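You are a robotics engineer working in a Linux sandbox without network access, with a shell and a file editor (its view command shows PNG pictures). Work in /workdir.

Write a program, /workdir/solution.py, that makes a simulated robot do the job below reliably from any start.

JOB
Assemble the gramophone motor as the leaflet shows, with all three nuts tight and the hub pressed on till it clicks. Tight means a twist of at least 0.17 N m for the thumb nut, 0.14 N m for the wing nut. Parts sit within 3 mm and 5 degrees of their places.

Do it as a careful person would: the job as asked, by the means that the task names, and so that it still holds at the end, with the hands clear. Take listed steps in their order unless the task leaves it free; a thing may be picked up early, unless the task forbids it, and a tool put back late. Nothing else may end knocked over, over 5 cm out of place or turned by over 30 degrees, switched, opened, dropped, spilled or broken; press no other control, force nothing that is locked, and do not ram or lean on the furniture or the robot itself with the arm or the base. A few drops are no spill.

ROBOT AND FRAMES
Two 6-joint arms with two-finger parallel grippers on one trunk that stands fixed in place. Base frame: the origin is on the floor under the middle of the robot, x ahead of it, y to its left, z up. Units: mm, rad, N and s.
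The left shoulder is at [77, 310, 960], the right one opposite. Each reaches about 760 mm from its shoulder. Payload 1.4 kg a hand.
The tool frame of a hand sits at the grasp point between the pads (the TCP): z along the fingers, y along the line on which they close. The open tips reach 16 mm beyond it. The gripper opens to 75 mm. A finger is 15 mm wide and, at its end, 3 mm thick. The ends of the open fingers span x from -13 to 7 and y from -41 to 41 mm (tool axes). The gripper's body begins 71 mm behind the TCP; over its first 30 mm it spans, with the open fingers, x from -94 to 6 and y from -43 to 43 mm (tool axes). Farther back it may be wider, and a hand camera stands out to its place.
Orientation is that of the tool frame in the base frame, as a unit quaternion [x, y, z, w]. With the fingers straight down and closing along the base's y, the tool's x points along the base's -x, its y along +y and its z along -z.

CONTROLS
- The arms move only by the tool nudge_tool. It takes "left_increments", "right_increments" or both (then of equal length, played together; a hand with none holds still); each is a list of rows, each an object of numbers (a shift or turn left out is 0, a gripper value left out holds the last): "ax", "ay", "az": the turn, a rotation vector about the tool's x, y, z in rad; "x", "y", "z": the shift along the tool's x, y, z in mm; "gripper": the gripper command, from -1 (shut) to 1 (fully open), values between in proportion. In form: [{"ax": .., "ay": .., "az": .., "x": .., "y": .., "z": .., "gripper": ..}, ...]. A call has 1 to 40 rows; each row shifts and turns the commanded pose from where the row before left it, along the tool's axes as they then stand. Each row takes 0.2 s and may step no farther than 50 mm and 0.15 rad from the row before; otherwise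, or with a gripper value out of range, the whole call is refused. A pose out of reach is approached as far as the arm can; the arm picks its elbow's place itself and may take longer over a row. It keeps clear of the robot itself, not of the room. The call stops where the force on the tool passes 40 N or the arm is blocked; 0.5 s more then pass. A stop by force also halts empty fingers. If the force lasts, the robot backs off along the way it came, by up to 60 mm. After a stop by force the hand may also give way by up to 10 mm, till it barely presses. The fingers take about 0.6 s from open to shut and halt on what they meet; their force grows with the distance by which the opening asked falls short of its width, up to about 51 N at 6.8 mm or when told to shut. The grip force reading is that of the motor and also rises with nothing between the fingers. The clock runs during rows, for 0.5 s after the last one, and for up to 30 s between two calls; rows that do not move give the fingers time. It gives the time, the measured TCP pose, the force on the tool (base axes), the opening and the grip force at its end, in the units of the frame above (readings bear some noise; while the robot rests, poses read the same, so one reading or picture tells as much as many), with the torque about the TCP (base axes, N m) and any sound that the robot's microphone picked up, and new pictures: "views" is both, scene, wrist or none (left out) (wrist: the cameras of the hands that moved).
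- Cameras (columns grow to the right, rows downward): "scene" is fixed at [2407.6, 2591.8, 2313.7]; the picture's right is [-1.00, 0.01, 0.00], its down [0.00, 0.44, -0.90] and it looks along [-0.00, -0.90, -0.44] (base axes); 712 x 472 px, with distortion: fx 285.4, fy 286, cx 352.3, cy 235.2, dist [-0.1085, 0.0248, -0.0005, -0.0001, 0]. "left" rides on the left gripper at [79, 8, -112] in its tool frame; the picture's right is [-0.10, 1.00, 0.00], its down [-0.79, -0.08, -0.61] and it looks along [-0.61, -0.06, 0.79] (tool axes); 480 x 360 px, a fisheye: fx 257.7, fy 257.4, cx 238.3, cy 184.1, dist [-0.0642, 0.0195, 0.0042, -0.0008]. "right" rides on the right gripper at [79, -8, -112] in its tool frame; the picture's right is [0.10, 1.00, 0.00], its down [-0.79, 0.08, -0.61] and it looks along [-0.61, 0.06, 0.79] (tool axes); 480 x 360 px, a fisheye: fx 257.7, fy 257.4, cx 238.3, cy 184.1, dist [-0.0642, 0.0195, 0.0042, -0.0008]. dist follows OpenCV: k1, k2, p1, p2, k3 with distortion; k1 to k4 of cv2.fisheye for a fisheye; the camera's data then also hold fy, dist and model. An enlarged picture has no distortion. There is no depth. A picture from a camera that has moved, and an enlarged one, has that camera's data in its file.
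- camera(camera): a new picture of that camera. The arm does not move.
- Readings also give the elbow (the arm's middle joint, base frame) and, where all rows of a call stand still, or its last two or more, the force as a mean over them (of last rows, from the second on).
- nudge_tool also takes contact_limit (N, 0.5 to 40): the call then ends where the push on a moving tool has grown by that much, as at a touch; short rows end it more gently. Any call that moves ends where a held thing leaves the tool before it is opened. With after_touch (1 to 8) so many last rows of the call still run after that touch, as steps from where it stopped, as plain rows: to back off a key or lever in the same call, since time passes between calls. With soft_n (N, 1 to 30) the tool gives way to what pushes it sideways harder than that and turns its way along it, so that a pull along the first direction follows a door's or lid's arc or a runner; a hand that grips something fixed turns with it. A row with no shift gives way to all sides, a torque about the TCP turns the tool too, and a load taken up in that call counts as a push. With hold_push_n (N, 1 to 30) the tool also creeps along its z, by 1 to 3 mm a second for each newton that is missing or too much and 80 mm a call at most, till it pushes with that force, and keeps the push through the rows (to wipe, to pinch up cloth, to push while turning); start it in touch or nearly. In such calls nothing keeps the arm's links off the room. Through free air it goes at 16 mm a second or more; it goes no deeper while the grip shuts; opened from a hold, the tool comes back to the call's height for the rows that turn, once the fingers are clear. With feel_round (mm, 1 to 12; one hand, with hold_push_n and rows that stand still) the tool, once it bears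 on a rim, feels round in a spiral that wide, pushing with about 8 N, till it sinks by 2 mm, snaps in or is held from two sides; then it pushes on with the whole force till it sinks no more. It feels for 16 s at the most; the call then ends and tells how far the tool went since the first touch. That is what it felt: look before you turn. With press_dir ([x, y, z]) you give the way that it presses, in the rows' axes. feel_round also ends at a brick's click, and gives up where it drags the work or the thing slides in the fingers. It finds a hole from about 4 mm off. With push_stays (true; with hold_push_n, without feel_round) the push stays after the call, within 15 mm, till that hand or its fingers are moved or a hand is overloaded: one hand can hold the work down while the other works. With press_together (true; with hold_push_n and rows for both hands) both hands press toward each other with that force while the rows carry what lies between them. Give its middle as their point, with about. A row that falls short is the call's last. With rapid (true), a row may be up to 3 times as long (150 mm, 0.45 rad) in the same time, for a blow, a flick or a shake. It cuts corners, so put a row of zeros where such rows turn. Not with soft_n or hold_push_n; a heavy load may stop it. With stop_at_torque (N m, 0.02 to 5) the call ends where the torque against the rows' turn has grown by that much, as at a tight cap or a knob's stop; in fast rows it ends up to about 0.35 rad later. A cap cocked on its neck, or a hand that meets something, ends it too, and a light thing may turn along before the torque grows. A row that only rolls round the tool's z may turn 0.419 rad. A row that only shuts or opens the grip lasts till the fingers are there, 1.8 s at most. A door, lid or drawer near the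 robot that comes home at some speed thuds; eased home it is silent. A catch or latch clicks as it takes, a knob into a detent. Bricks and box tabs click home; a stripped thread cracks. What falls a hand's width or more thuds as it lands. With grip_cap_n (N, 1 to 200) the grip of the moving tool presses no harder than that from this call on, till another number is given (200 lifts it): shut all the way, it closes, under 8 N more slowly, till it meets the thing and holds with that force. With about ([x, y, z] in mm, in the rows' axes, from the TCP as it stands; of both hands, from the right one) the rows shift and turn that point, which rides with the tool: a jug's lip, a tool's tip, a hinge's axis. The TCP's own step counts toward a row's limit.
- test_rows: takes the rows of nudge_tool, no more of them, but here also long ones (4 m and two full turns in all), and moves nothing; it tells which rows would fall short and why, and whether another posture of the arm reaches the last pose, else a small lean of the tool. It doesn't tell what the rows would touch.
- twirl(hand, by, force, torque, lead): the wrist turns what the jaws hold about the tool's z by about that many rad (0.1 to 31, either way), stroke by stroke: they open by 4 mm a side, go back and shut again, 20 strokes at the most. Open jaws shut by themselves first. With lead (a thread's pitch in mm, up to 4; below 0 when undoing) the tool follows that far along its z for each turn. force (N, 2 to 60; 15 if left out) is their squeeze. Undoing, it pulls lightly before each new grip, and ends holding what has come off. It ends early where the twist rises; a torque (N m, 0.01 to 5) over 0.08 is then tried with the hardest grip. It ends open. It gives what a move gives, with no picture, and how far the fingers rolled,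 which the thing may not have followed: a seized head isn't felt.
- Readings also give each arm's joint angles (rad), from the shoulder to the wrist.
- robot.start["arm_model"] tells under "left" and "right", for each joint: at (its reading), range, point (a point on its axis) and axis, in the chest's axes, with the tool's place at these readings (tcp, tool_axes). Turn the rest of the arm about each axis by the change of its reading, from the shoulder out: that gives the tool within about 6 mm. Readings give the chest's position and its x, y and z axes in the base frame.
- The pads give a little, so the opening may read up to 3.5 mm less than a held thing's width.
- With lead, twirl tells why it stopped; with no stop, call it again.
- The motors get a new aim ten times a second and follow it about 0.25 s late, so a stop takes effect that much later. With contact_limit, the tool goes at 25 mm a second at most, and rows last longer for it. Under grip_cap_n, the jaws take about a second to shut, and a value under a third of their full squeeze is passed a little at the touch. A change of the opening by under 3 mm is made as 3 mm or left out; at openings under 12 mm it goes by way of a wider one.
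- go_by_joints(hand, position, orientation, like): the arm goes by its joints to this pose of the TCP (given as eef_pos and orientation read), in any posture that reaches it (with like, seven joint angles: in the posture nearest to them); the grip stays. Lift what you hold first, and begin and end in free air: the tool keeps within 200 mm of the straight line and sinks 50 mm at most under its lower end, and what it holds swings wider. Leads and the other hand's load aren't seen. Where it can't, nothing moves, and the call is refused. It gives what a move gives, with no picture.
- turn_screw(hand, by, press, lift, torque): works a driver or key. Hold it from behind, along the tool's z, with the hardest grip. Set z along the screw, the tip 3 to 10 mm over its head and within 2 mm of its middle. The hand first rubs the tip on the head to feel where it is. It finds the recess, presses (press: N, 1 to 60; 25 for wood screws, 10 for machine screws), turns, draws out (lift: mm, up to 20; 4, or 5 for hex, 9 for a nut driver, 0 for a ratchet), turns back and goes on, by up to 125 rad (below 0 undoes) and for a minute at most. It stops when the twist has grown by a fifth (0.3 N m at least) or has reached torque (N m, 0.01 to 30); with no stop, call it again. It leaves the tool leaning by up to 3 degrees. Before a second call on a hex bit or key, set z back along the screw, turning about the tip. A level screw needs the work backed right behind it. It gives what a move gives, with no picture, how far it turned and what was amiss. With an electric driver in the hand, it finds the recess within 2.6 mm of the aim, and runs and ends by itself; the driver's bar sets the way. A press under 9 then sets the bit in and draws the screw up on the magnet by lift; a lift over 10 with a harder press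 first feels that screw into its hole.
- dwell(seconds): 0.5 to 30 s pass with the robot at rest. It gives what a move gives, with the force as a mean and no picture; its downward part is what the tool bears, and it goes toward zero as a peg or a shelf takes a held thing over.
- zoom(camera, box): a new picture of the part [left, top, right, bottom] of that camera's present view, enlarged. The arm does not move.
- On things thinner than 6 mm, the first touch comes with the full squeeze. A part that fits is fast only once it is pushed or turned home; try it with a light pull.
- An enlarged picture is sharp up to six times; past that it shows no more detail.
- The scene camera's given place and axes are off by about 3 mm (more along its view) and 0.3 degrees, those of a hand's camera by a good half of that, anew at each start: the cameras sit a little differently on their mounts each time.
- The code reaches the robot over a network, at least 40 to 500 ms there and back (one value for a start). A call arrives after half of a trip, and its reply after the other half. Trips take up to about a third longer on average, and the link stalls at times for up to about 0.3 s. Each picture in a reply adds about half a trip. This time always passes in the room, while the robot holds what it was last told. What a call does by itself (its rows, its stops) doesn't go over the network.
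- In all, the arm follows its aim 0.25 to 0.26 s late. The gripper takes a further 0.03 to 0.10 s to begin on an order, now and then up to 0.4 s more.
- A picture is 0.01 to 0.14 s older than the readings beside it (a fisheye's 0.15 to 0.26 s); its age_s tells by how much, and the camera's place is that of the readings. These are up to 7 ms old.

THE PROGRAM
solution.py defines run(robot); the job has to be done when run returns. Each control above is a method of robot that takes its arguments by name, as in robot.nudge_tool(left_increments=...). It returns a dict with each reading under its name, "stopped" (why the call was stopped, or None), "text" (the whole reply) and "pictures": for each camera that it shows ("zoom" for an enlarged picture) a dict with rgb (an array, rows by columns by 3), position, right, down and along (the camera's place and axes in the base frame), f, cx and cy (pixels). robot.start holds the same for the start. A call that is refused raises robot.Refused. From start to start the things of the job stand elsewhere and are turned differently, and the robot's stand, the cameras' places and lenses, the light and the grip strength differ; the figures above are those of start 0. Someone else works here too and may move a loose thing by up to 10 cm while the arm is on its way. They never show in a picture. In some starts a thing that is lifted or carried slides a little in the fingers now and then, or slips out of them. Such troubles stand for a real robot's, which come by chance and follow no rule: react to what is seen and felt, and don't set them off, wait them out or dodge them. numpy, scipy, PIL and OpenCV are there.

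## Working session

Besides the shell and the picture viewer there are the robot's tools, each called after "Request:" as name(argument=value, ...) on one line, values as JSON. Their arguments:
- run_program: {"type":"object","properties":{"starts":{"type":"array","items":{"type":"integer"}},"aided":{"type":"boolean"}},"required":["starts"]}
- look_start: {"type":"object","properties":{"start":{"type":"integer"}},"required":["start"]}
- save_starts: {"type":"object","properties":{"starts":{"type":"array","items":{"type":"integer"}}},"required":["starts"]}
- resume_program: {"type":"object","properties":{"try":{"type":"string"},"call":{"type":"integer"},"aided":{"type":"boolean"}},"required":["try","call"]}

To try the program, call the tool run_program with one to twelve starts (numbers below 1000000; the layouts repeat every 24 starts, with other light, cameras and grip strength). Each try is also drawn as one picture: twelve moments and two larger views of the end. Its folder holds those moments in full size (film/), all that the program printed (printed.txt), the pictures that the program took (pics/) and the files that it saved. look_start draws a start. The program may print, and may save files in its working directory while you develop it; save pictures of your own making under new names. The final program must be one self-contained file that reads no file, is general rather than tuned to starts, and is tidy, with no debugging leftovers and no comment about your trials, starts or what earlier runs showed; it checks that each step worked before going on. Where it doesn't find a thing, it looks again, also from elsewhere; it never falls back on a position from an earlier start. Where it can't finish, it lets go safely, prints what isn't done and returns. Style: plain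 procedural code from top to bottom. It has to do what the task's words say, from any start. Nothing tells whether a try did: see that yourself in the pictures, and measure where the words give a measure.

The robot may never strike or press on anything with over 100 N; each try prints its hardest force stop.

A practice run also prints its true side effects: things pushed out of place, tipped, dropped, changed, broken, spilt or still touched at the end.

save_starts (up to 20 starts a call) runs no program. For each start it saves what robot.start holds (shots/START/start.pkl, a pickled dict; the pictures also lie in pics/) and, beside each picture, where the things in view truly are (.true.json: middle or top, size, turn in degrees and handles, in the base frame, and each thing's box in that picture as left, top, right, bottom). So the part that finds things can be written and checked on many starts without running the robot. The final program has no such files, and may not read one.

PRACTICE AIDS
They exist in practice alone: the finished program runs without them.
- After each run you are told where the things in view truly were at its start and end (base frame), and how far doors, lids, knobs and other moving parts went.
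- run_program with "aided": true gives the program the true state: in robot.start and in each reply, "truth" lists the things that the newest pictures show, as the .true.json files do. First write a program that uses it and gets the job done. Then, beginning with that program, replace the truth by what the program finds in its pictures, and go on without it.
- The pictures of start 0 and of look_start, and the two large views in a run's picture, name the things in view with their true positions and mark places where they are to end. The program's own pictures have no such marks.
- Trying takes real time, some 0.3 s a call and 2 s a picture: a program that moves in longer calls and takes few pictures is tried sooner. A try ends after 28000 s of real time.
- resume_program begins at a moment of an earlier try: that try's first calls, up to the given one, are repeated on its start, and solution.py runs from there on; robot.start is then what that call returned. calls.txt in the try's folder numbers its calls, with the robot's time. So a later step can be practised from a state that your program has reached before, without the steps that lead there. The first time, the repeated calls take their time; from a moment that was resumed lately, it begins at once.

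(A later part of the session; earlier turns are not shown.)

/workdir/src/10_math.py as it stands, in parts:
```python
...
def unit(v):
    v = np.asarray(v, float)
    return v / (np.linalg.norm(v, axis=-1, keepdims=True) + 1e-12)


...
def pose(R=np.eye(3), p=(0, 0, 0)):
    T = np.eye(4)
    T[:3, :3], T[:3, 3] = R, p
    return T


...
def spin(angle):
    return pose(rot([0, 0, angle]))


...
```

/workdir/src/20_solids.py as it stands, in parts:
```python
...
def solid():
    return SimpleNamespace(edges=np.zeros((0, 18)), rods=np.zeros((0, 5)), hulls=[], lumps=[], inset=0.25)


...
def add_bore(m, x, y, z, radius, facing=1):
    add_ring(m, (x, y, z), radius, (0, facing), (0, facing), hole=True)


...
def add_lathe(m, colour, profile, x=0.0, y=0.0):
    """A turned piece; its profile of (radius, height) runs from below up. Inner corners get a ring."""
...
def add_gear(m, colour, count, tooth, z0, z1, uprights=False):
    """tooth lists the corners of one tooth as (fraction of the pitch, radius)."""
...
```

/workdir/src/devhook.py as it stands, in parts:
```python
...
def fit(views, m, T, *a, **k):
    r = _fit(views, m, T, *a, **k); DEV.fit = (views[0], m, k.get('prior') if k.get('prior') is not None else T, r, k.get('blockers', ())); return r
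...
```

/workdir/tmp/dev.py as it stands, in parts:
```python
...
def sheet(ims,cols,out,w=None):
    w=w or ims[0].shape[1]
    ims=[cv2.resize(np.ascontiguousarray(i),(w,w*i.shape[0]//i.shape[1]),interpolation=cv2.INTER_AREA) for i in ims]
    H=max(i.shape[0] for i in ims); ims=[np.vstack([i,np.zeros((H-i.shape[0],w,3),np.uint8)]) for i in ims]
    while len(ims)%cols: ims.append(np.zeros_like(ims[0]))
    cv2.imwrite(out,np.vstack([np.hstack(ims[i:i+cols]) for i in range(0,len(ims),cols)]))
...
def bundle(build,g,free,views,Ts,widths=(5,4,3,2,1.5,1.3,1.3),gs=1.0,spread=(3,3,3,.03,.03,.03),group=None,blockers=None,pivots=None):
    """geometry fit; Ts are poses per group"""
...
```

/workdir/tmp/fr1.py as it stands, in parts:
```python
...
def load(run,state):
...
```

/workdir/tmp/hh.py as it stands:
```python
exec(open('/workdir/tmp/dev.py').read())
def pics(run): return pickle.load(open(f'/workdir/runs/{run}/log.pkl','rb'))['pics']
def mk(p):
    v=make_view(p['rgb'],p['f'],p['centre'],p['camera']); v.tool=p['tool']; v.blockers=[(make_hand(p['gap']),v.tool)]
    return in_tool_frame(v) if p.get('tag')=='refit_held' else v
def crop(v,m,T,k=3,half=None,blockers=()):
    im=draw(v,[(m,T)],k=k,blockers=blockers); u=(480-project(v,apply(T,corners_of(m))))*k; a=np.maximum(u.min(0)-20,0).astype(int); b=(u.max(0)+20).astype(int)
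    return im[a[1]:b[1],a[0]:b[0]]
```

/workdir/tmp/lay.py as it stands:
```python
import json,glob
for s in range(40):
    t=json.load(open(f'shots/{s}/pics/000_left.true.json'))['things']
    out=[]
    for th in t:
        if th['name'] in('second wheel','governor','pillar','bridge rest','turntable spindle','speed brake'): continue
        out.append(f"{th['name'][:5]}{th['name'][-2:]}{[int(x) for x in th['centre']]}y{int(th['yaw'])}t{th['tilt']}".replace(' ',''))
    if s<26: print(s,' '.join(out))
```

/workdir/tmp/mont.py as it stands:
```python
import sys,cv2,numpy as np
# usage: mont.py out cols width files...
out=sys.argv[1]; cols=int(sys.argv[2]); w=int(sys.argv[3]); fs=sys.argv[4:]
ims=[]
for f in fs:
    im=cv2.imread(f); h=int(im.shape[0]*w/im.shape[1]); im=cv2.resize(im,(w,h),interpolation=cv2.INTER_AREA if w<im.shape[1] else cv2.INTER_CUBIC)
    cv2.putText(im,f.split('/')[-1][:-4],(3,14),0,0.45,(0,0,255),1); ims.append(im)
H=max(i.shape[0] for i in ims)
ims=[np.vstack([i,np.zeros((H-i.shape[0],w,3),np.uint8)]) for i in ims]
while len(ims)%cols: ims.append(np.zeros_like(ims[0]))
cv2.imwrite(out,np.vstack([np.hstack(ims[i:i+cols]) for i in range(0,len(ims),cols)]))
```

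```bash
cd /workdir; head -150 runs/029_start1/printed.txt | cut -c1-135 | grep -v "steer drop" ; ls runs/029_start1 | grep state
```

```text
[309 t=496 r=27] ===== pawl left cost 5.11 staging yaw 31 -90 lean 0.00011459665254114654
[310 t=502 r=34]   travel miss [ 2.4 -0.4  1.2 -0.1 -0.4 -0.4] F [ 1.5 -0.4  0.3] gap 30.0 
[311 t=502 r=35] ov1 refit left pawl score 0.71/247 moved [ -0.6   1.1   2.1   1.1  -0.9 -12.7]
[313 t=504 r=38] ov2 refit left pawl score 0.65/247 moved [-0.8 -0.7 -0.5  0.2 -0.6 -0.1]
[316 t=510 r=52]   took True gap 9.5 F [-2.3  1.6 -1. ] weight 1.0
[317 t=514 r=61]   travel miss [-0.3 -0.9 -1.8 -0.2  0.1 -0.8] F [-0.2  1.8  0.5] gap 9.5 weight -1.1
[318 t=514 r=62] ov3 refit_held score 0.47/173 moved [-0.1  0.1  0.1 -0.   0.   4.5]
[323 t=523 r=89] ===== pawl right cost 2.44  yaw -90 167 lean 15.000000000427692
[325 t=530 r=98]   travel miss [-2.9  2.6 -0.7  0.3  0.1  0.3] F [-2.8 -3.5  0.1] gap 31.2 
[326 t=530 r=99] ov4 refit right pawl score 0.65/311 moved [ 1.1 -5.6 -0.1 -0.4 -0.1 -0.4]
[328 t=532 r=103] ov5 refit right pawl score 0.63/310 moved [ 0.7 -1.3  0.6 -0.2  0.  -0.1]
[331 t=537 r=117]   took True gap 9.5 F [ 0.1 -0.5 -1.4] weight 2.0
[331 t=537 r=117] checkpoint held
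[332 t=541 r=125]   travel miss [-2.7  0.5 -2.3  0.2 -0.  -0.2] F [0.6 0.9 0.4] gap 9.5 weight 0.3
[333 t=541 r=127] ov6 refit_held score 0.53/234 moved [-0.1  0.2 -0.1  0.   0.1  1.1]
[334 t=541 r=129] ov7 bed_offset right score 0.69/1293 moved [ 0.6 -0.7  1.1  0.1 -0.6 -0.3]
[336 t=544 r=134] ov8 bed_offset right score 0.67/1297 moved [-0.1  0.2  0.3  0.  -0.   0.1]
[338 t=547 r=143]   touch_down False goal [  6.36  24.   104.96]
[339 t=547 r=146] ov9 refit_held score 0.52/233 moved [ 0.   0.  -0.1  0.   0.1 -0.4]
[340 t=547 r=149] ov10 bed_offset right score 0.66/1302 moved [-0.7  0.8 -0.4  0.  -0.   0.1]
[346 t=557 r=174]   touch_down False goal [  4.72  24.69 105.45]
[347 t=557 r=176] ov11 refit_held score 0.50/233 moved [ 0.  -0.  -0.   0.   0.1 -0.3]
[348 t=557 r=177] ov12 bed_offset right score 0.66/1310 moved [-1.1  1.  -0.4  0.  -0.   0.2]
[353 t=565 r=200]   touch_down False goal [  7.73  24.61 103.43]
[354 t=565 r=203] ov13 refit_held score 0.47/234 moved [ 0.   0.  -0.   0.   0.1 -0.4]
[355 t=565 r=206] ov14 bed_offset right score 0.67/1308 moved [-0.3 -0.  -0.6 -0.  -0.   0.1]
[362 t=576 r=235]   touch_down False goal [  4.04  24.21 105.14]
[363 t=576 r=238] ov15 refit_held score 0.50/233 moved [ 0.  -0.  -0.   0.   0.1 -0.4]
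[364 t=576 r=241] ov16 bed_offset right score 0.66/1305 moved [-1.1  1.  -0.3  0.   0.   0.1]
[368 t=584 r=264]   touch_down True goal [  4.81  25.65 105.47]
[369 t=586 r=274]   lowered, height -0.1
[373 t=590 r=296] ov17 refit right pawl score 0.57/312 moved [ 0.8 -0.9  1.3  0.   0.5  0.7]
[373 t=590 r=296] checkpoint pawl
[373 t=590 r=296] ===== ratchet left cost 1.69  yaw -15 -75 lean 15.000000000427692
[375 t=598 r=306]   travel miss [-0.2 -1.8 -2.5  0.1  0.3 -0.4] F [ 6.1 -2.  -0.4] gap 57.5 
[376 t=598 r=307] ov18 refit left ratchet score 0.51/803 moved [-0.8  0.1  4.2 -0.2 -0.1 -5.5]
[378 t=600 r=311] ov19 refit left ratchet score 0.46/795 moved [-0.6  0.1 -0.2  0.6  0.1  0.1]
[383 t=608 r=333]   took True gap 35.0 F [ 6.2 -0.8 -0.5] weight 1.9
[383 t=608 r=333] checkpoint held
[384 t=611 r=340]   travel miss [-1.6 -0.5  2.6 -0.5 -0.7 -0.8] F [ 5.3 -3.4  0. ] gap 35.0 weight 1.5
[385 t=611 r=342] ov20 refit_held score 0.53/629 moved [ 0.2  0.2  0.   0.1 -0.2  0.6]
[386 t=611 r=345] ov21 bed_offset left score 0.68/937 moved [ 0.  -0.4  1.4 -0.4  0.  -0.1]
[388 t=613 r=350] ov22 bed_offset left score 0.67/938 moved [-0.1 -0.2 -0.   0.  -0.  -0. ]
[393 t=620 r=378]   touch_down False goal [ -1.24  52.76 105.09]
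[394 t=620 r=382] ov23 refit_held score 0.53/629 moved [-0.  -0.  -0.1  0.1  0.   0.1]
[395 t=620 r=387] ov24 bed_offset left score 0.66/743 moved [-0.9  0.1 -0.4  0.   0.  -0. ]
[398 t=627 r=413]   touch_down False goal [ -1.23  54.55 106.45]
[399 t=627 r=417] ov25 refit_held score 0.54/629 moved [ 0.   0.  -0.   0.   0.   0.1]
[400 t=627 r=423] ov26 bed_offset left score 0.66/926 moved [-0.   0.6 -0.4  0.  -0.   0. ]
[403 t=634 r=448]   touch_down False goal [ -0.78  54.24 106.56]
[404 t=634 r=452] ov27 refit_held score 0.54/630 moved [-0.  -0.  -0.   0.   0.1  0.1]
[405 t=634 r=457] ov28 bed_offset left score 0.64/737 moved [ 0.3  0.4 -0.4 -0.  -0.   0.1]
[409 t=641 r=485]   touch_down True goal [ -1.02  56.31 106.43]
[410 t=643 r=495]   lowered, height -0.2
[414 t=647 r=514] ov29 refit left ratchet score 0.45/788 moved [ 0.1  2.5  3.7 -0.  -0.   0.8]
[414 t=647 r=514] checkpoint ratchet
[414 t=647 r=514] ===== hub left cost 2.83  yaw -45 -45 lean 40.00000000013657
[415 t=650 r=518]   travel miss [-2.3 -1.3 -1.9 -0.4  0.1 -0.3] F [-11.6   4.5   0.3] gap 68.0 
[416 t=650 r=519] ov30 refit left hub score 0.74/901 moved [ 0.8 -0.3  2.   0.1  0.1  0. ]
[418 t=653 r=523] ov31 refit left hub score 0.69/835 moved [ 0.  -0.3  0.3 -0.1 -0.1  0. ]
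[423 t=661 r=546]   took True gap 46.8 F [-2.5  1.3 -2.2] weight 1.7
[423 t=661 r=546] checkpoint held
[424 t=663 r=551]   travel miss [-0.4 -2.   6.7 -0.7 -0.9 -0. ] F [ 3.1 -1.5 -1. ] gap 46.8 weight 1.8
[425 t=663 r=553] ov32 refit_held score 0.67/765 moved [ 0.1  0.1 -0.   0.  -0.1  0.1]
[426 t=663 r=555] ov33 bed_offset left score 0.59/1246 moved [-0.8  0.2  1.5 -0.2 -0.4 -0.1]
[428 t=666 r=560] ov34 bed_offset left score 0.58/1244 moved [-0.8 -0.9 -0.2 -0.   0.  -0.1]
[434 t=674 r=583]   touch_down True goal [ -5.24 -28.18 118.58]
[434 t=674 r=583] checkpoint hubtouch
[435 t=675 r=593] 2 [ 0.46 -1.54  0.08 -0.61 -0.42 -0.42] [0.3 0.5 1.6] 8]
[436 t=675 r=596] {'name': 'turntable hub', 'centre': [463.0, -65.0, 863.0], 'size': [48.0, 48.0, 32.0], 'yaw': -164.0, 'tilt': 0, 'foo
[437 t=678 r=611] 4 [-0.14 -0.57  1.48 -0.55 -0.24 -0.33] [-4.5  4.2  2.6] 8]
[438 t=678 r=614] {'name': 'turntable hub', 'centre': [464.0, -66.0, 862.0], 'size': [48.0, 48.0, 32.0], 'yaw': -164.0, 'tilt': 0, 'foo
[439 t=680 r=630] 7 [-1.85 -1.49  2.34 -0.5  -0.21 -0.34] [-0.7 -0.2  6.9] 8]
[440 t=680 r=633] {'name': 'turntable hub', 'centre': [465.0, -67.0, 862.0], 'size': [48.0, 48.0, 32.0], 'yaw': -164.0, 'tilt': 0, 'foo
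[441 t=682 r=652] 10 [-1.26 -1.4   3.16 -0.49 -0.45 -0.35] [-1.4  1.1  9.7] 8]
[442 t=682 r=655] {'name': 'turntable hub', 'centre': [465.0, -66.0, 862.0], 'size': [48.0, 48.0, 32.0], 'yaw': -164.0, 'tilt': 0, 'foo
[443 t=685 r=673] 14 [-0.19 -2.52  5.26 -0.88 -0.56 -0.43] [-0.8  0.9 12.7] 8]
[444 t=685 r=676] {'name': 'turntable hub', 'centre': [466.0, -67.0, 862.0], 'size': [48.0, 48.0, 32.0], 'yaw': -163.0, 'tilt': 0, 'foo
[445 t=688 r=694] 18 [ 0.79 -4.16  7.25 -1.   -0.76 -0.51] [-1.   0.5 17.9] 8]
heard: snap
[446 t=688 r=697] {'name': 'turntable hub', 'centre': [465.0, -66.0, 861.0], 'size': [48.0, 48.0, 32.0], 'yaw': -163.0, 'tilt': 0, 'foo
[447 t=690 r=717] 22 [ 2.05 -6.1  10.25 -1.29 -1.03 -0.55] [-0.4  0.2 22.9] 8]
[448 t=690 r=721] {'name': 'turntable hub', 'centre': [465.0, -66.0, 861.0], 'size': [48.0, 48.0, 32.0], 'yaw': -163.0, 'tilt': 0, 'foo
[449 t=693 r=740] 26 [ 3.77 -6.77 16.37 -1.86 -1.43 -0.43] [-1.  -0.9 25. ] 8]
[450 t=693 r=744] {'name': 'turntable hub', 'centre': [465.0, -66.0, 861.0], 'size': [48.0, 48.0, 32.0], 'yaw': -163.0, 'tilt': 0, 'foo
state_0331_held.pkl
state_0373_pawl.pkl
state_0383_held.pkl
state_0414_ratchet.pkl
state_0423_held.pkl
state_0434_hubtouch.pkl
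```

```bash
cd /workdir
awk '/^\[33[2-9]|^\[3[4-6][0-9]|^\[38[4-9]|^\[39|^\[40/' runs/029_start1/printed.txt | cut -c1-125; python3 tmp/mont.py tmp/m.jpg 3 530 runs/029_start1/ov_006.jpg runs/029_start1/ov_009.jpg runs/029_start1/ov_017.jpg runs/029_start1/ov_018.jpg runs/029_start1/ov_023.jpg runs/029_start1/ov_029.jpg
```

```text
[332 t=541 r=125]   travel miss [-2.7  0.5 -2.3  0.2 -0.  -0.2] F [0.6 0.9 0.4] gap 9.5 weight 0.3
[333 t=541 r=127] ov6 refit_held score 0.53/234 moved [-0.1  0.2 -0.1  0.   0.1  1.1]
[334 t=541 r=129] ov7 bed_offset right score 0.69/1293 moved [ 0.6 -0.7  1.1  0.1 -0.6 -0.3]
[335 t=544 r=132]   steer drop 0.0 miss [ 1.3  1.9  6.3  0.3 -0.9  0.5] z 118.4 slack -5.4 Fz -0.7
[336 t=544 r=134] ov8 bed_offset right score 0.67/1297 moved [-0.1  0.2  0.3  0.  -0.   0.1]
[337 t=545 r=136]   steer drop 0.3 miss [ 0.2  0.1 -0.7 -0.1 -0.2  0.3] z 119.3 slack -4.2 Fz -0.3
[338 t=547 r=143]   steer drop 7.3 miss [-0.9  0.6  3.4 -0.3  0.4  0.2] z 115.9 slack 5.5 Fz 0.9
[338 t=547 r=143]   touch_down False goal [  6.36  24.   104.96]
[339 t=547 r=146] ov9 refit_held score 0.52/233 moved [ 0.   0.  -0.1  0.   0.1 -0.4]
[340 t=547 r=149] ov10 bed_offset right score 0.66/1302 moved [-0.7  0.8 -0.4  0.  -0.   0.1]
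[342 t=552 r=160]   steer drop 6.0 miss [-0.6  2.5 10.6  0.4 -0.2 -0.3] z 117.9 slack -4.1 Fz 0.3
[343 t=553 r=162]   steer drop 0.3 miss [ 0.1  1.5  0.2  0.2 -0.2  0.3] z 117.7 slack -4.1 Fz 0.4
[344 t=554 r=164]   steer drop 0.3 miss [-0.9  0.3 -2.7 -0.   0.2  0.3] z 120.4 slack -1.0 Fz -0.8
[345 t=555 r=167]   steer drop 1.4 miss [-0.4 -0.4  1.9  0.1  0.1  0.1] z 118.5 slack -1.6 Fz -2.2
[346 t=557 r=174]   steer drop 6.0 miss [ 0.4  0.2  4.5 -0.3  0.2 -0.1] z 113.9 slack 5.7 Fz 1.0
[346 t=557 r=174]   touch_down False goal [  4.72  24.69 105.45]
[347 t=557 r=176] ov11 refit_held score 0.50/233 moved [ 0.  -0.  -0.   0.   0.1 -0.3]
[348 t=557 r=177] ov12 bed_offset right score 0.66/1310 moved [-1.1  1.  -0.4  0.  -0.   0.2]
[350 t=561 r=186]   steer drop 5.0 miss [ 1.2 -0.2  0.  -0.1  0.1 -0.2] z 121.9 slack 1.3 Fz 0.1
[351 t=562 r=189]   steer drop 5.0 miss [-0.3  0.7  5.4 -0.   0.2 -0.1] z 116.6 slack 1.0 Fz 0.9
[352 t=563 r=191]   steer drop 0.3 miss [-0.2  0.6  0.  -0.   0.2 -0.1] z 116.6 slack 1.3 Fz -0.6
[353 t=565 r=200]   steer drop 6.1 miss [-0.4 -0.2  0.8 -0.1  0.5 -0.1] z 115.8 slack 12.4 Fz 3.6
[353 t=565 r=200]   touch_down False goal [  7.73  24.61 103.43]
[354 t=565 r=203] ov13 refit_held score 0.47/234 moved [ 0.   0.  -0.   0.   0.1 -0.4]
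[355 t=565 r=206] ov14 bed_offset right score 0.67/1308 moved [-0.3 -0.  -0.6 -0.  -0.   0.1]
[357 t=570 r=217]   steer drop 6.0 miss [-1.3  2.5 11.8  0.6 -0.2 -0.4] z 117.0 slack -4.7 Fz -0.2
[358 t=571 r=219]   steer drop 0.3 miss [-2.1  1.2 -1.6  0.3 -0.   0.1] z 118.6 slack -2.8 Fz -0.3
[359 t=572 r=221]   steer drop 0.3 miss [-0.7  0.3  0.   0.1  0.2  0.1] z 118.6 slack -2.6 Fz 0.8
[360 t=573 r=224]   steer drop 0.3 miss [-0.7  0.5  0.3  0.2  0.1  0.1] z 118.3 slack -2.6 Fz 0.1
[361 t=574 r=226]   steer drop 0.3 miss [-0.3  0.6  0.7  0.2  0.1  0.1] z 117.6 slack -3.0 Fz 1.1
[362 t=576 r=235]   steer drop 5.4 miss [ 0.1  0.6  1.4 -0.   0.2  0.1] z 116.1 slack 6.8 Fz 2.7
[362 t=576 r=235]   touch_down False goal [  4.04  24.21 105.14]
[363 t=576 r=238] ov15 refit_held score 0.50/233 moved [ 0.  -0.  -0.   0.   0.1 -0.4]
[364 t=576 r=241] ov16 bed_offset right score 0.66/1305 moved [-1.1  1.  -0.3  0.   0.   0.1]
[366 t=581 r=253]   steer drop 6.0 miss [-1.8  3.   3.6  0.1  0.3  0.1] z 124.0 slack 2.0 Fz 1.1
[367 t=582 r=257]   steer drop 5.0 miss [-0.1  0.5  5.5  0.1  0.2 -0. ] z 118.4 slack 1.5 Fz 0.9
[368 t=584 r=264]   steer drop 6.0 miss [ 0.6  0.5 10.8  0.5 -0.2  0.2] z 107.7 slack 2.4 Fz 0.5
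[368 t=584 r=264]   touch_down True goal [  4.81  25.65 105.47]
[369 t=586 r=274]   lowered, height -0.1
[384 t=611 r=340]   travel miss [-1.6 -0.5  2.6 -0.5 -0.7 -0.8] F [ 5.3 -3.4  0. ] gap 35.0 weight 1.5
[385 t=611 r=342] ov20 refit_held score 0.53/629 moved [ 0.2  0.2  0.   0.1 -0.2  0.6]
[386 t=611 r=345] ov21 bed_offset left score 0.68/937 moved [ 0.  -0.4  1.4 -0.4  0.  -0.1]
[387 t=613 r=348]   steer drop 0.0 miss [-0.4 -1.1  0.5 -0.6 -0.3 -0. ] z 132.6 slack -3.4 Fz 0.4
[388 t=613 r=350] ov22 bed_offset left score 0.67/938 moved [-0.1 -0.2 -0.   0.  -0.  -0. ]
[389 t=615 r=353]   steer drop 5.6 miss [-0.9 -1.5  3.8 -0.1  0.4  0.2] z 128.4 slack -2.1 Fz -0.4
[390 t=616 r=356]   steer drop 1.8 miss [-0.6 -0.6  0.3  0.1  0.4  0.2] z 128.1 slack -0.6 Fz -1.3
[391 t=617 r=359]   steer drop 1.5 miss [-0.6  0.5  0.8  0.2  0.6  0.3] z 127.3 slack 0.1 Fz -0.5
[392 t=618 r=363]   steer drop 0.7 miss [0.3 0.3 1.6 0.4 0.2 0.1] z 125.7 slack -0.7 Fz -1.7
[393 t=620 r=378]   steer drop 6.3 miss [0.9 0.8 0.4 0.5 0.5 0. ] z 125.3 slack 10.6 Fz 3.5
[393 t=620 r=378]   touch_down False goal [ -1.24  52.76 105.09]
[394 t=620 r=382] ov23 refit_held score 0.53/629 moved [-0.  -0.  -0.1  0.1  0.   0.1]
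[395 t=620 r=387] ov24 bed_offset left score 0.66/743 moved [-0.9  0.1 -0.4  0.   0.  -0. ]
[397 t=625 r=401]   steer drop 6.0 miss [ 0.3  0.3  7.2  0.2 -0.  -0.4] z 129.7 slack -1.2 Fz -1.4
[398 t=627 r=413]   steer drop 9.0 miss [ 0.7  0.8  4.7  0.1  0.4 -0.1] z 125.0 slack 8.5 Fz 4.3
[398 t=627 r=413]   touch_down False goal [ -1.23  54.55 106.45]
[399 t=627 r=417] ov25 refit_held score 0.54/629 moved [ 0.   0.  -0.   0.   0.   0.1]
[400 t=627 r=423] ov26 bed_offset left score 0.66/926 moved [-0.   0.6 -0.4  0.  -0.   0. ]
[402 t=632 r=437]   steer drop 5.9 miss [ 0.6 -0.1  4.9 -0.1  0.2 -0.5] z 129.1 slack -2.0 Fz 0.2
[403 t=634 r=448]   steer drop 8.3 miss [0.5 0.  3.8 0.1 0.5 0.2] z 125.3 slack 8.0 Fz 4.2
[403 t=634 r=448]   touch_down False goal [ -0.78  54.24 106.56]
[404 t=634 r=452] ov27 refit_held score 0.54/630 moved [-0.  -0.  -0.   0.   0.1  0.1]
[405 t=634 r=457] ov28 bed_offset left score 0.64/737 moved [ 0.3  0.4 -0.4 -0.  -0.   0.1]
[407 t=638 r=470]   steer drop 6.0 miss [-0.6  2.1  2.5 -0.1  0.   0.1] z 131.5 slack 0.6 Fz -0.5
[408 t=639 r=473]   steer drop 3.6 miss [ 0.2 -0.2  8.4 -0.1  0.1  0.1] z 123.1 slack -4.2 Fz -0.6
[409 t=641 r=485]   steer drop 3.0 miss [-0.  -0.8  4.6 -0.1 -0.2  0. ] z 118.5 slack -0.4 Fz -1.1
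[409 t=641 r=485]   touch_down True goal [ -1.02  56.31 106.43]
```

View /workdir/tmp/m.jpg

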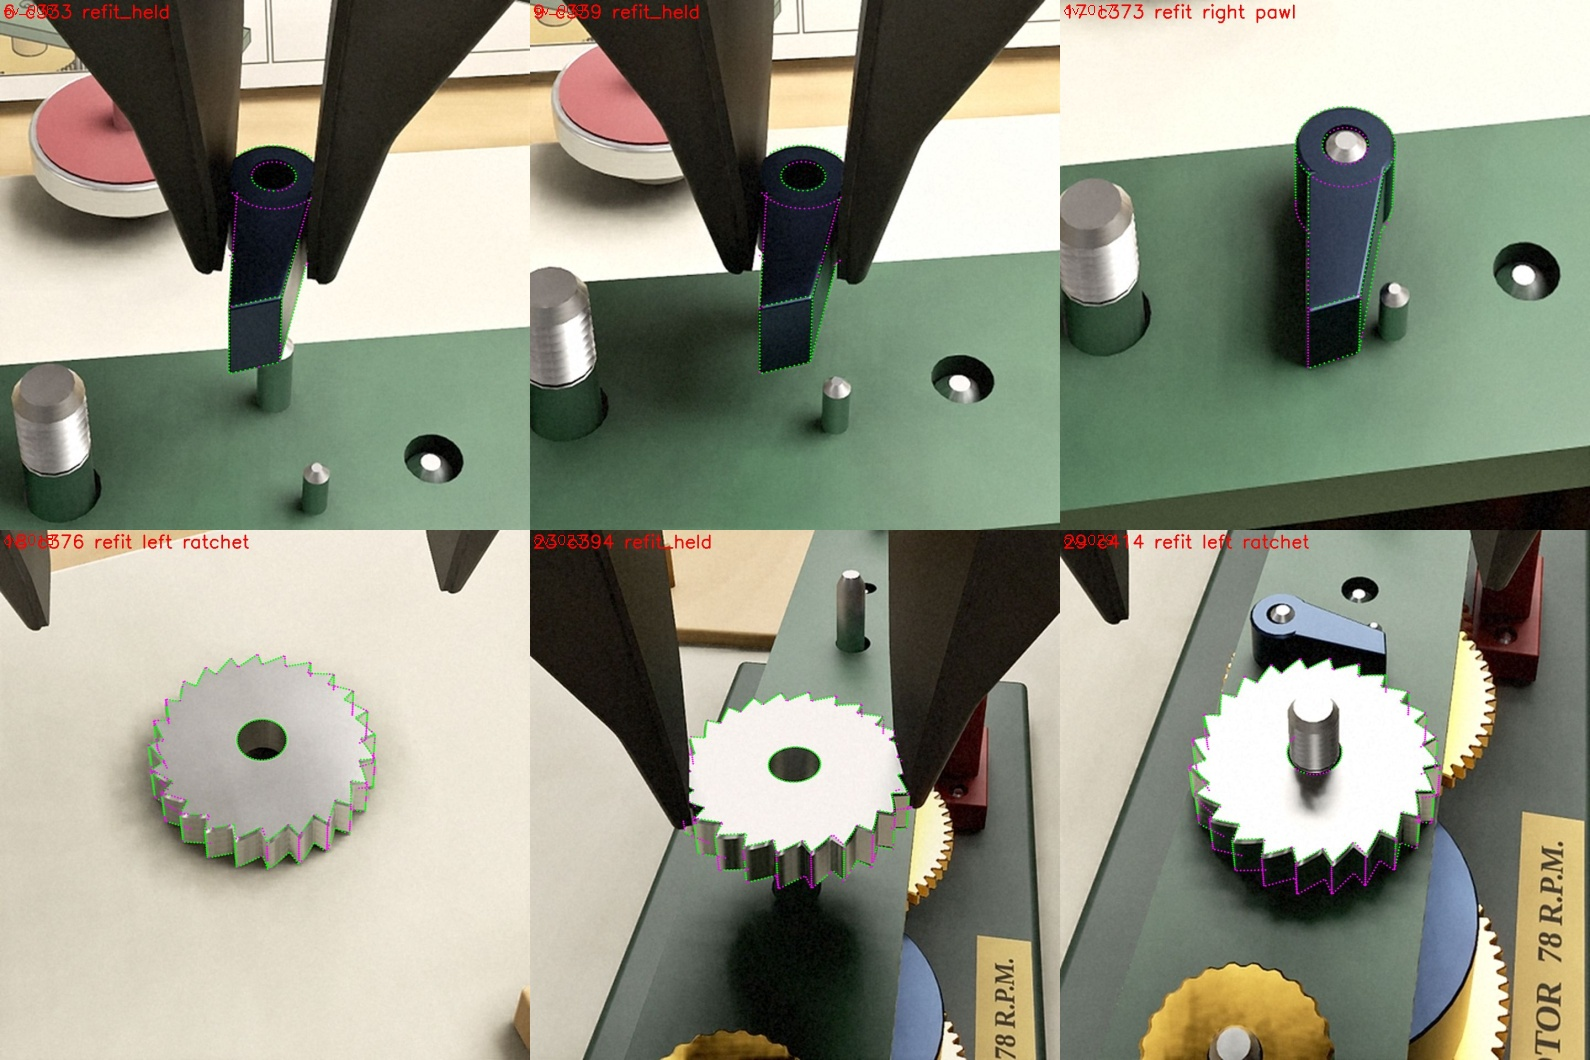

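```bash
cd /workdir && python3 -c "
import json
for t in json.load(open('shots/1/pics/000_scene.true.json'))['things']: print(t['name'],t['size'],t['tilt'],t['foot_top_z'])"; cat tmp/h4.py; python3 - <<'E'
exec(open('/workdir/tmp/hh.py').read())
for r in ('025_start1','029_start1'):
    print(r,[(i,p.get('ov'),p.get('tag'),p.get('args')) for i,p in enumerate(pics(r)) if p.get('tag')])
E
```

```text
spring barrel [70.0, 70.0, 32.0] 0 [740.0, 772.0]
second wheel [54.0, 54.0, 56.0] 0 [760.0, 816.0]
turntable spindle [42.0, 42.0, 90.0] 0 [760.0, 850.0]
governor [32.0, 32.0, 58.0] 0 [760.0, 818.0]
speed brake [38.0, 23.0, 61.0] 0 [760.0, 821.0]
pillar [16.0, 16.0, 62.0] 0 [760.0, 822.0]
pillar [16.0, 16.0, 62.0] 0 [760.0, 822.0]
motor bridge [232.0, 40.0, 19.0] 0 [762.0, 781.0]
pawl [12.0, 26.0, 10.0] 0 [752.0, 762.0]
ratchet wheel [37.0, 37.0, 8.0] 0 [752.0, 760.0]
thumb nut [24.0, 24.0, 14.0] 0 [752.0, 766.0]
thumb nut [24.0, 24.0, 14.0] 0 [752.0, 766.0]
wing nut [42.0, 16.0, 22.0] 90 [734.0, 765.0]
turntable hub [48.0, 48.0, 32.0] 0 [752.0, 784.0]
bridge rest [170.0, 60.0, 10.0] 0 [752.0, 762.0]
peg board [220.0, 140.0, 30.0] 0 [752.0, 782.0]
exec(open('/workdir/tmp/hh.py').read())
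def build(g,n=56):
    m = solid()
    add_lathe(m, 'steel', [(g['pr'], 0), (g['pr'], 11)])
    add_lathe(m, 'brass', [(6.3, 11), (6.3, 34)])
    add_gear(m, 'brass', n, spur(g['root'],g['tip']), g['z0'], g['z1'])
    add_lathe(m, 'brass', [(20, g['z1']), (g['r'], g['z1']), (g['r'], 55.7), (0, 55.7)])
    add_bore(m, 0, 0, 55.9, g['bore'])
    return m
g=dict(pr=9.6,root=26.9,tip=28.8,z0=34,z1=38,r=9,bore=3.15)
P=[p for p in pics('020_start1') if p.get('ov') in (7,8,9,12)]; V=[mk(p) for p in P]
for z1 in (38,39,40,41):
  g.update(z1=z1,z0=z1-4); m=build(g); Ts=[]; sc=[]
  for v,p in zip(V,P):
    rs=[fit([v],m,pose(p=d*unit(p['fit'][:3,3]-v.camera[:3,3]))@p['fit']@spin(k/3*2*np.pi/56),(3,3,3,.03,.03,.03),search=1.5) for k in range(3) for d in (-3,0,3)]
    r=max(rs,key=lambda r:r.score); Ts.append(r.pose); sc.append(r.score)
  print(z1,np.round(sc,2))
  g2,Ts=bundle(build,g,['root','tip','z0','z1','r','bore','pr'],V,Ts,widths=(2,1.5,1.3,1.3,1.3))
  if z1==40: sheet([crop(v,build(g2),T) for v,T in zip(V,Ts)],2,'tmp/a.png',600)
  for T,p in zip(Ts,P): print('   ',T[:3,3],T[:3,2],p['fit'][:3,3])
025_start1 [(0, 1, 'refit', ['left', 'left thumb nut']), (1, 2, 'refit', ['left', 'left thumb nut']), (2, 3, 'refit_held', []), (3, 4, 'bed_offset', ['left']), (4, 5, 'bed_offset', ['left']), (5, 6, 'refit_held', []), (6, 7, 'bed_offset', ['left']), (7, 8, 'refit_held', []), (8, 9, 'bed_offset', ['left'])]
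029_start1 [(0, 1, 'refit', ['left', 'pawl']), (1, 2, 'refit', ['left', 'pawl']), (2, 3, 'refit_held', []), (3, 4, 'refit', ['right', 'pawl']), (4, 5, 'refit', ['right', 'pawl']), (5, 6, 'refit_held', []), (6, 7, 'bed_offset', ['right']), (7, 8, 'bed_offset', ['right']), (8, 9, 'refit_held', []), (9, 10, 'bed_offset', ['right']), (10, 11, 'refit_held', []), (11, 12, 'bed_offset', ['right']), (12, 13, 'refit_held', []), (13, 14, 'bed_offset', ['right']), (14, 15, 'refit_held', []), (15, 16, 'bed_offset', ['right']), (16, 17, 'refit', ['right', 'pawl']), (17, 18, 'refit', ['left', 'ratchet']), (18, 19, 'refit', ['left', 'ratchet']), (19, 20, 'refit_held', []), (20, 21, 'bed_offset', ['left']), (21, 22, 'bed_offset', ['left']), (22, 23, 'refit_held', []), (23, 24, 'bed_offset', ['left']), (24, 25, 'refit_held', []), (25, 26, 'bed_offset', ['left']), (26, 27, 'refit_held', []), (27, 28, 'bed_offset', ['left']), (28, 29, 'refit', ['left', 'ratchet']), (29, 30, 'refit', ['left', 'hub']), (30, 31, 'refit', ['left', 'hub']), (31, 32, 'refit_held', []), (32, 33, 'bed_offset', ['left']), (33, 34, 'bed_offset', ['left'])]
```

```bash
cd /workdir && cat > tmp/h5.py <<'E'
exec(open('/workdir/tmp/hh.py').read())
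import pickle
st=pickle.load(open('runs/029_start1/state_0423_held.pkl','rb')); vars(job).update(st)
P=pics('029_start1')
def rat(g):
    m = solid()
    add_gear(m, 'steel', 24, [(0, g['root']), (g['fr'], g['tip'])], 0, g['h'], uprights=True)
    add_bore(m, 0, 0, g['h'], g['bore'])
    return m
g=dict(root=17.3,tip=20,fr=0.12,h=8,bore=4.35)
ids=[17,18,19,22,28]; V=[mk(P[i]) for i in ids]; m=rat(g); Ts=[]
for v,i in zip(V,ids):
    p=P[i]
    rs=[fit([v],m,pose(p=d*unit(p['fit'][:3,3]-v.camera[:3,3]))@p['fit']@spin(k/5*2*np.pi/24),(3,3,3,.02,.02,.03),search=1.0) for k in range(5) for d in (0,3)]
    r=max(rs,key=lambda r:r.score); Ts.append(r.pose); print(r.score)
g,Ts=bundle(rat,g,['root','fr','h','bore'],V,Ts,widths=(2,1.5,1.3,1.3,1.3))
for T,i in zip(Ts,ids): print(T[:3,3],T[:3,2],P[i]['fit'][:3,3])
ims=[crop(v,rat(g),T) for v,T in zip(V,Ts)][1::1]
def nut(g):
    m=solid()
    add_lathe(m, 'brass', [(0, 0), (7, 0), (7, g['z0'])])
    add_gear(m,'brass',24,[(-0.4,g['root']),(-0.18,g['tip']),(0.18,g['tip']),(0.4,g['root'])],g['z0'],g['z1'])
    add_bore(m,0,0,14,g['bore'])
    return m
P=pics('025_start1'); ids=[0,1,2,7]; V=[mk(P[i]) for i in ids]; g=dict(root=11.4,tip=12,z0=4,z1=13.8,bore=3.3); m=nut(g); Ts=[]
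for v,i in zip(V,ids):
    p=P[i]
    rs=[fit([v],m,pose(p=d*unit(p['fit'][:3,3]-v.camera[:3,3]))@p['fit']@spin(k/5*2*np.pi/24),(3,3,3,.02,.02,.03),search=0.7) for k in range(5) for d in (0,2)]
    r=max(rs,key=lambda r:r.score); Ts.append(r.pose); print(r.score)
g,Ts=bundle(nut,g,['root','z0','z1','bore'],V,Ts,widths=(2,1.5,1.3,1.3,1.3))
for T,i in zip(Ts,ids): print(T[:3,3],T[:3,2],P[i]['fit'][:3,3])
ims+=[crop(v,nut(g),T) for v,T in zip(V,Ts)]
sheet(ims,4,'tmp/a.png',400)
E
python3 tmp/h5.py
```

```text
0.4966412127703496
0.45745142682170437
0.5360160459219898
0.5328161319649909
0.43757312317642705
root=17.16(0.04) fr=0.20(0.01) h=7.93(0.05) bore=4.35(0.03) score 0.53
[ 93.52 210.64   2.45] [-0.  0.  1.] [ 92.22 211.04   4.17]
[ 93.27 210.46   2.3 ] [-0. -0.  1.] [ 91.62 211.19   3.97]
[-0.14  0.1  19.85] [-0.25  0.01 -0.97] [ 1.08  0.25 18.07]
[-0.13  0.1  19.75] [-0.25  0.   -0.97] [ 1.06  0.23 18.  ]
[ 0.47 50.87 87.62] [-0.  0.  1.] [ 0.12 52.48 89.68]
0.5901680290139258
0.5310463612650537
0.6107016676823414
0.5908867327170612
root=11.52(0.04) z0=4.26(0.08) z1=13.72(0.05) bore=3.36(0.03) score 0.67
[-97.3  244.27  -0.42] [-0.01  0.    1.  ] [-98.71 244.64   1.08]
[-97.57 244.18  -0.07] [-0.01  0.    1.  ] [-99.09 244.57   1.05]
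[ 1.12  0.2  18.85] [-0.27 -0.   -0.96] [ 1.14  0.16 18.81]
[ 1.19  0.12 18.82] [-0.26  0.01 -0.97] [ 1.19  0.2  18.97]
```

View /workdir/tmp/a.png

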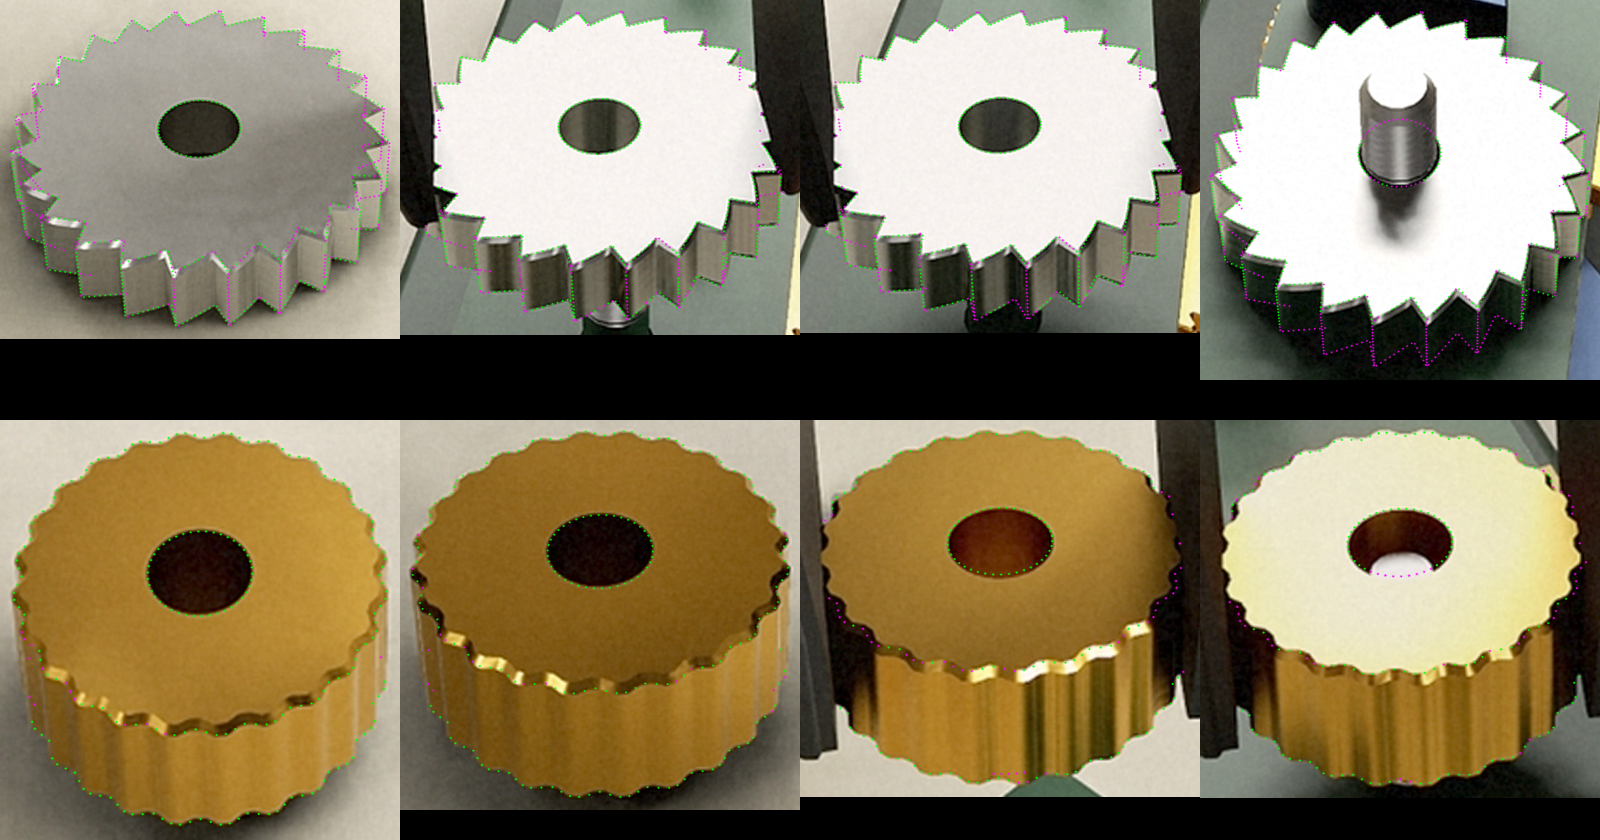

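```bash
cd /workdir && python3 tmp/lay.py | head -24; python3 - <<'E'
import cv2,numpy as np
ims=[cv2.imread(f'/workdir/shots/{s}/pics/000_left.png')[::-1,::-1] for s in (0,2,3,5,6,8,9,12,14,18,21,27)]
ims=[cv2.resize(np.ascontiguousarray(i),(400,300)) for i in ims]
cv2.imwrite('/workdir/tmp/m.jpg',np.vstack([np.hstack(ims[i:i+4]) for i in (0,4,8)]))
E
```

```text
0 sprinel[570,165,768]y-90t0 motorge[475,233,771]y-90t0 pawlwl[348,209,757]y122t0 ratchel[692,223,744]y-110t0 thumbut[395,201,759]y89t0 thumbut[331,-186,759]y10t0 wingut[340,34,760]y-109t90 turntub[622,67,768]y104t0 pegbrd[530,-295,767]y-90t0
1 sprinel[664,239,756]y113t0 motorge[475,233,771]y-90t0 pawlwl[361,141,757]y121t0 ratchel[558,176,756]y27t0 thumbut[344,-198,759]y-60t0 thumbut[367,208,759]y-106t0 wingut[314,-77,750]y-179t90 turntub[615,6,768]y-164t0 pegbrd[530,-295,767]y-90t0
2 sprinel[623,223,768]y45t0 motorge[475,183,771]y-90t0 pawlwl[341,-14,757]y74t0 ratchel[593,44,756]y-95t0 thumbut[411,-416,759]y-180t0 thumbut[411,-297,759]y-51t0 wingut[391,87,760]y-32t90 turntub[594,-62,768]y-126t0 motored[465,-85,804]y-90t0 repaird[475,-85,746]y-90t0
3 sprinel[570,165,768]y-90t0 motorge[475,233,771]y-90t0 pawlwl[438,-280,757]y161t0 ratchel[700,216,744]y127t0 thumbut[413,145,759]y-148t0 thumbut[337,160,759]y165t0 wingut[396,262,760]y-128t90 turntub[555,301,768]y-33t0 pegbrd[530,-295,767]y-90t0
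4 sprinel[651,140,763]y-109t12 motorge[475,133,771]y-90t0 pawlwl[341,-98,757]y-80t0 ratchel[542,34,756]y171t0 thumbut[422,-470,759]y100t0 thumbut[398,-413,759]y-27t0 wingut[390,159,760]y77t90 turntub[587,-78,768]y28t0 motored[465,-135,804]y-90t0
5 sprinel[570,115,768]y-90t0 motorge[475,183,771]y-90t0 pawlwl[311,-9,745]y88t0 ratchel[537,218,756]y5t0 thumbut[372,134,759]y75t0 thumbut[328,-47,759]y124t0 wingut[352,-225,760]y-26t90 turntub[594,-11,768]y95t0 pegbrd[530,-345,767]y-90t0
6 sprinel[574,250,768]y-11t0 motorge[475,283,771]y-90t0 pawlwl[311,13,743]y-77t90 ratchel[689,275,744]y91t0 thumbut[367,-255,759]y0t0 thumbut[313,177,750]y157t33 wingut[371,99,760]y-80t90 turntub[581,164,768]y-78t0 motored[465,15,804]y-90t0 repaird[475,15,746]y-90t0
7 sprinel[599,173,768]y8t0 motorge[475,233,771]y-90t0 pawlwl[316,19,745]y81t90 ratchel[699,238,744]y111t0 thumbut[364,135,759]y-159t0 thumbut[409,-283,759]y-120t0 wingut[406,175,760]y-2t90 turntub[590,2,768]y57t0 motored[465,-35,804]y-90t0
8 sprinel[570,165,768]y-90t0 motorge[475,233,771]y-90t0 pawlwl[404,189,757]y-29t0 ratchel[555,300,756]y-121t0 thumbut[430,-353,759]y-115t0 thumbut[296,-253,747]y25t180 wingut[339,1,760]y-144t90 turntub[620,66,768]y-178t0 motored[465,-35,804]y-90t0
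9 sprinel[570,165,768]y-90t0 motorge[475,233,771]y-90t0 pawlwl[370,135,757]y3t0 ratchel[745,270,744]y108t0 thumbut[395,-352,759]y158t0 thumbut[314,136,750]y12t32 wingut[354,-177,760]y-125t90 turntub[613,49,768]y-24t0 motored[465,-35,804]y-90t0
10 sprinel[601,170,768]y150t0 motorge[475,233,771]y-90t0 pawlwl[311,-188,745]y-146t0 ratchel[583,294,756]y17t0 thumbut[355,-186,759]y-142t0 thumbut[412,-356,759]y-109t0 wingut[309,-39,749]y-161t90 turntub[604,36,768]y-109t0 motored[465,-35,804]y-90t0
11 sprinel[668,274,756]y92t0 motorge[475,283,771]y-90t0 pawlwl[368,199,757]y100t0 ratchel[549,207,756]y25t0 thumbut[375,57,759]y-71t0 thumbut[326,10,759]y-167t0 wingut[361,279,760]y102t90 turntub[640,350,756]y-4t0 motored[465,15,804]y-90t0
12 sprinel[651,207,763]y138t12 motorge[475,183,771]y-90t0 pawlwl[333,-203,757]y134t0 ratchel[548,140,756]y-134t0 thumbut[399,-323,759]y-12t0 thumbut[388,-277,759]y-153t0 wingut[315,105,750]y3t89 turntub[621,5,768]y-75t0 pegbrd[530,-345,767]y-90t0
13 sprinel[572,185,768]y44t0 motorge[475,233,771]y-90t0 pawlwl[378,-245,757]y-55t0 ratchel[601,26,756]y115t0 thumbut[412,253,759]y-28t0 thumbut[431,-284,759]y-73t0 wingut[353,182,760]y145t90 turntub[645,306,756]y-58t0 pegbrd[530,-295,767]y-90t0
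14 sprinel[570,215,768]y-90t0 motorge[475,283,771]y-90t0 pawlwl[407,170,757]y56t0 ratchel[682,262,744]y86t0 thumbut[350,-122,759]y-19t0 thumbut[414,220,759]y35t0 wingut[345,18,760]y-109t90 turntub[588,30,768]y-84t0 pegbrd[530,-245,767]y-90t0
15 sprinel[668,251,756]y-97t0 motorge[475,233,771]y-90t0 pawlwl[375,-289,757]y180t0 ratchel[552,182,756]y90t0 thumbut[336,-157,759]y122t0 thumbut[427,-237,759]y9t0 wingut[331,-85,760]y65t90 turntub[604,-1,768]y-159t0 motored[465,-35,804]y-90t0
16 sprinel[596,240,768]y-122t0 motorge[475,333,771]y-90t0 pawlwl[397,393,757]y65t0 ratchel[619,396,756]y178t0 thumbut[334,-94,759]y97t0 thumbut[339,-198,759]y9t0 wingut[532,445,760]y-100t90 turntub[589,134,768]y-173t0 motored[465,65,804]y-90t0
17 sprinel[585,179,768]y77t0 motorge[475,233,771]y-90t0 pawlwl[311,-191,745]y150t0 ratchel[638,296,751]y2t23 thumbut[313,-70,749]y165t28 thumbut[315,-113,751]y21t51 wingut[332,-27,760]y-164t90 turntub[575,65,768]y-90t0 motored[465,-35,804]y-90t0
18 sprinel[570,251,768]y135t0 motorge[475,333,771]y-90t0 pawlwl[341,-26,757]y169t0 ratchel[623,359,756]y-59t0 thumbut[384,243,759]y156t0 thumbut[364,-216,759]y149t0 wingut[352,143,760]y-11t90 turntub[616,149,768]y69t0 motored[465,65,804]y-90t0 repaird[475,65,746]y-90t0
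19 sprinel[586,156,768]y-80t0 motorge[475,233,771]y-90t0 pawlwl[413,137,757]y-8t0 ratchel[598,298,756]y-13t0 thumbut[314,-82,750]y16t30 thumbut[334,-274,759]y6t0 wingut[403,188,760]y157t90 turntub[583,7,768]y178t0 motored[465,-35,804]y-90t0
20 sprinel[570,115,768]y-90t0 motorge[475,183,771]y-90t0 pawlwl[416,-367,757]y-180t0 ratchel[717,190,744]y-26t0 thumbut[326,-57,759]y-62t0 thumbut[390,87,759]y-85t0 wingut[318,-295,750]y136t74 turntub[572,-25,768]y-169t0 pegbrd[530,-345,767]y-90t0
21 sprinel[577,148,768]y17t0 motorge[475,233,771]y-90t0 pawlwl[310,-72,745]y-99t0 ratchel[576,282,756]y28t0 thumbut[412,-250,759]y44t0 thumbut[358,-280,759]y156t0 wingut[291,-177,747]y82t122 turntub[620,32,768]y-77t0 motored[465,-35,804]y-90t0
22 sprinel[582,112,768]y129t0 motorge[475,233,771]y-90t0 pawlwl[314,-244,743]y-71t90 ratchel[637,235,751]y-139t24 thumbut[312,-23,747]y-179t0 thumbut[410,-259,759]y-45t0 wingut[314,87,750]y-151t99 turntub[609,-11,768]y138t0 motored[465,-35,804]y-90t0
23 sprinel[582,178,768]y2t0 motorge[475,233,771]y-90t0 pawlwl[311,0,745]y76t0 ratchel[565,255,756]y-90t0 thumbut[381,-217,759]y80t0 thumbut[376,128,759]y-50t0 wingut[344,-171,760]y175t90 turntub[580,34,768]y-15t0 motored[465,-35,804]y-90t0 repaird[475,-35,746]y-90t0
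```

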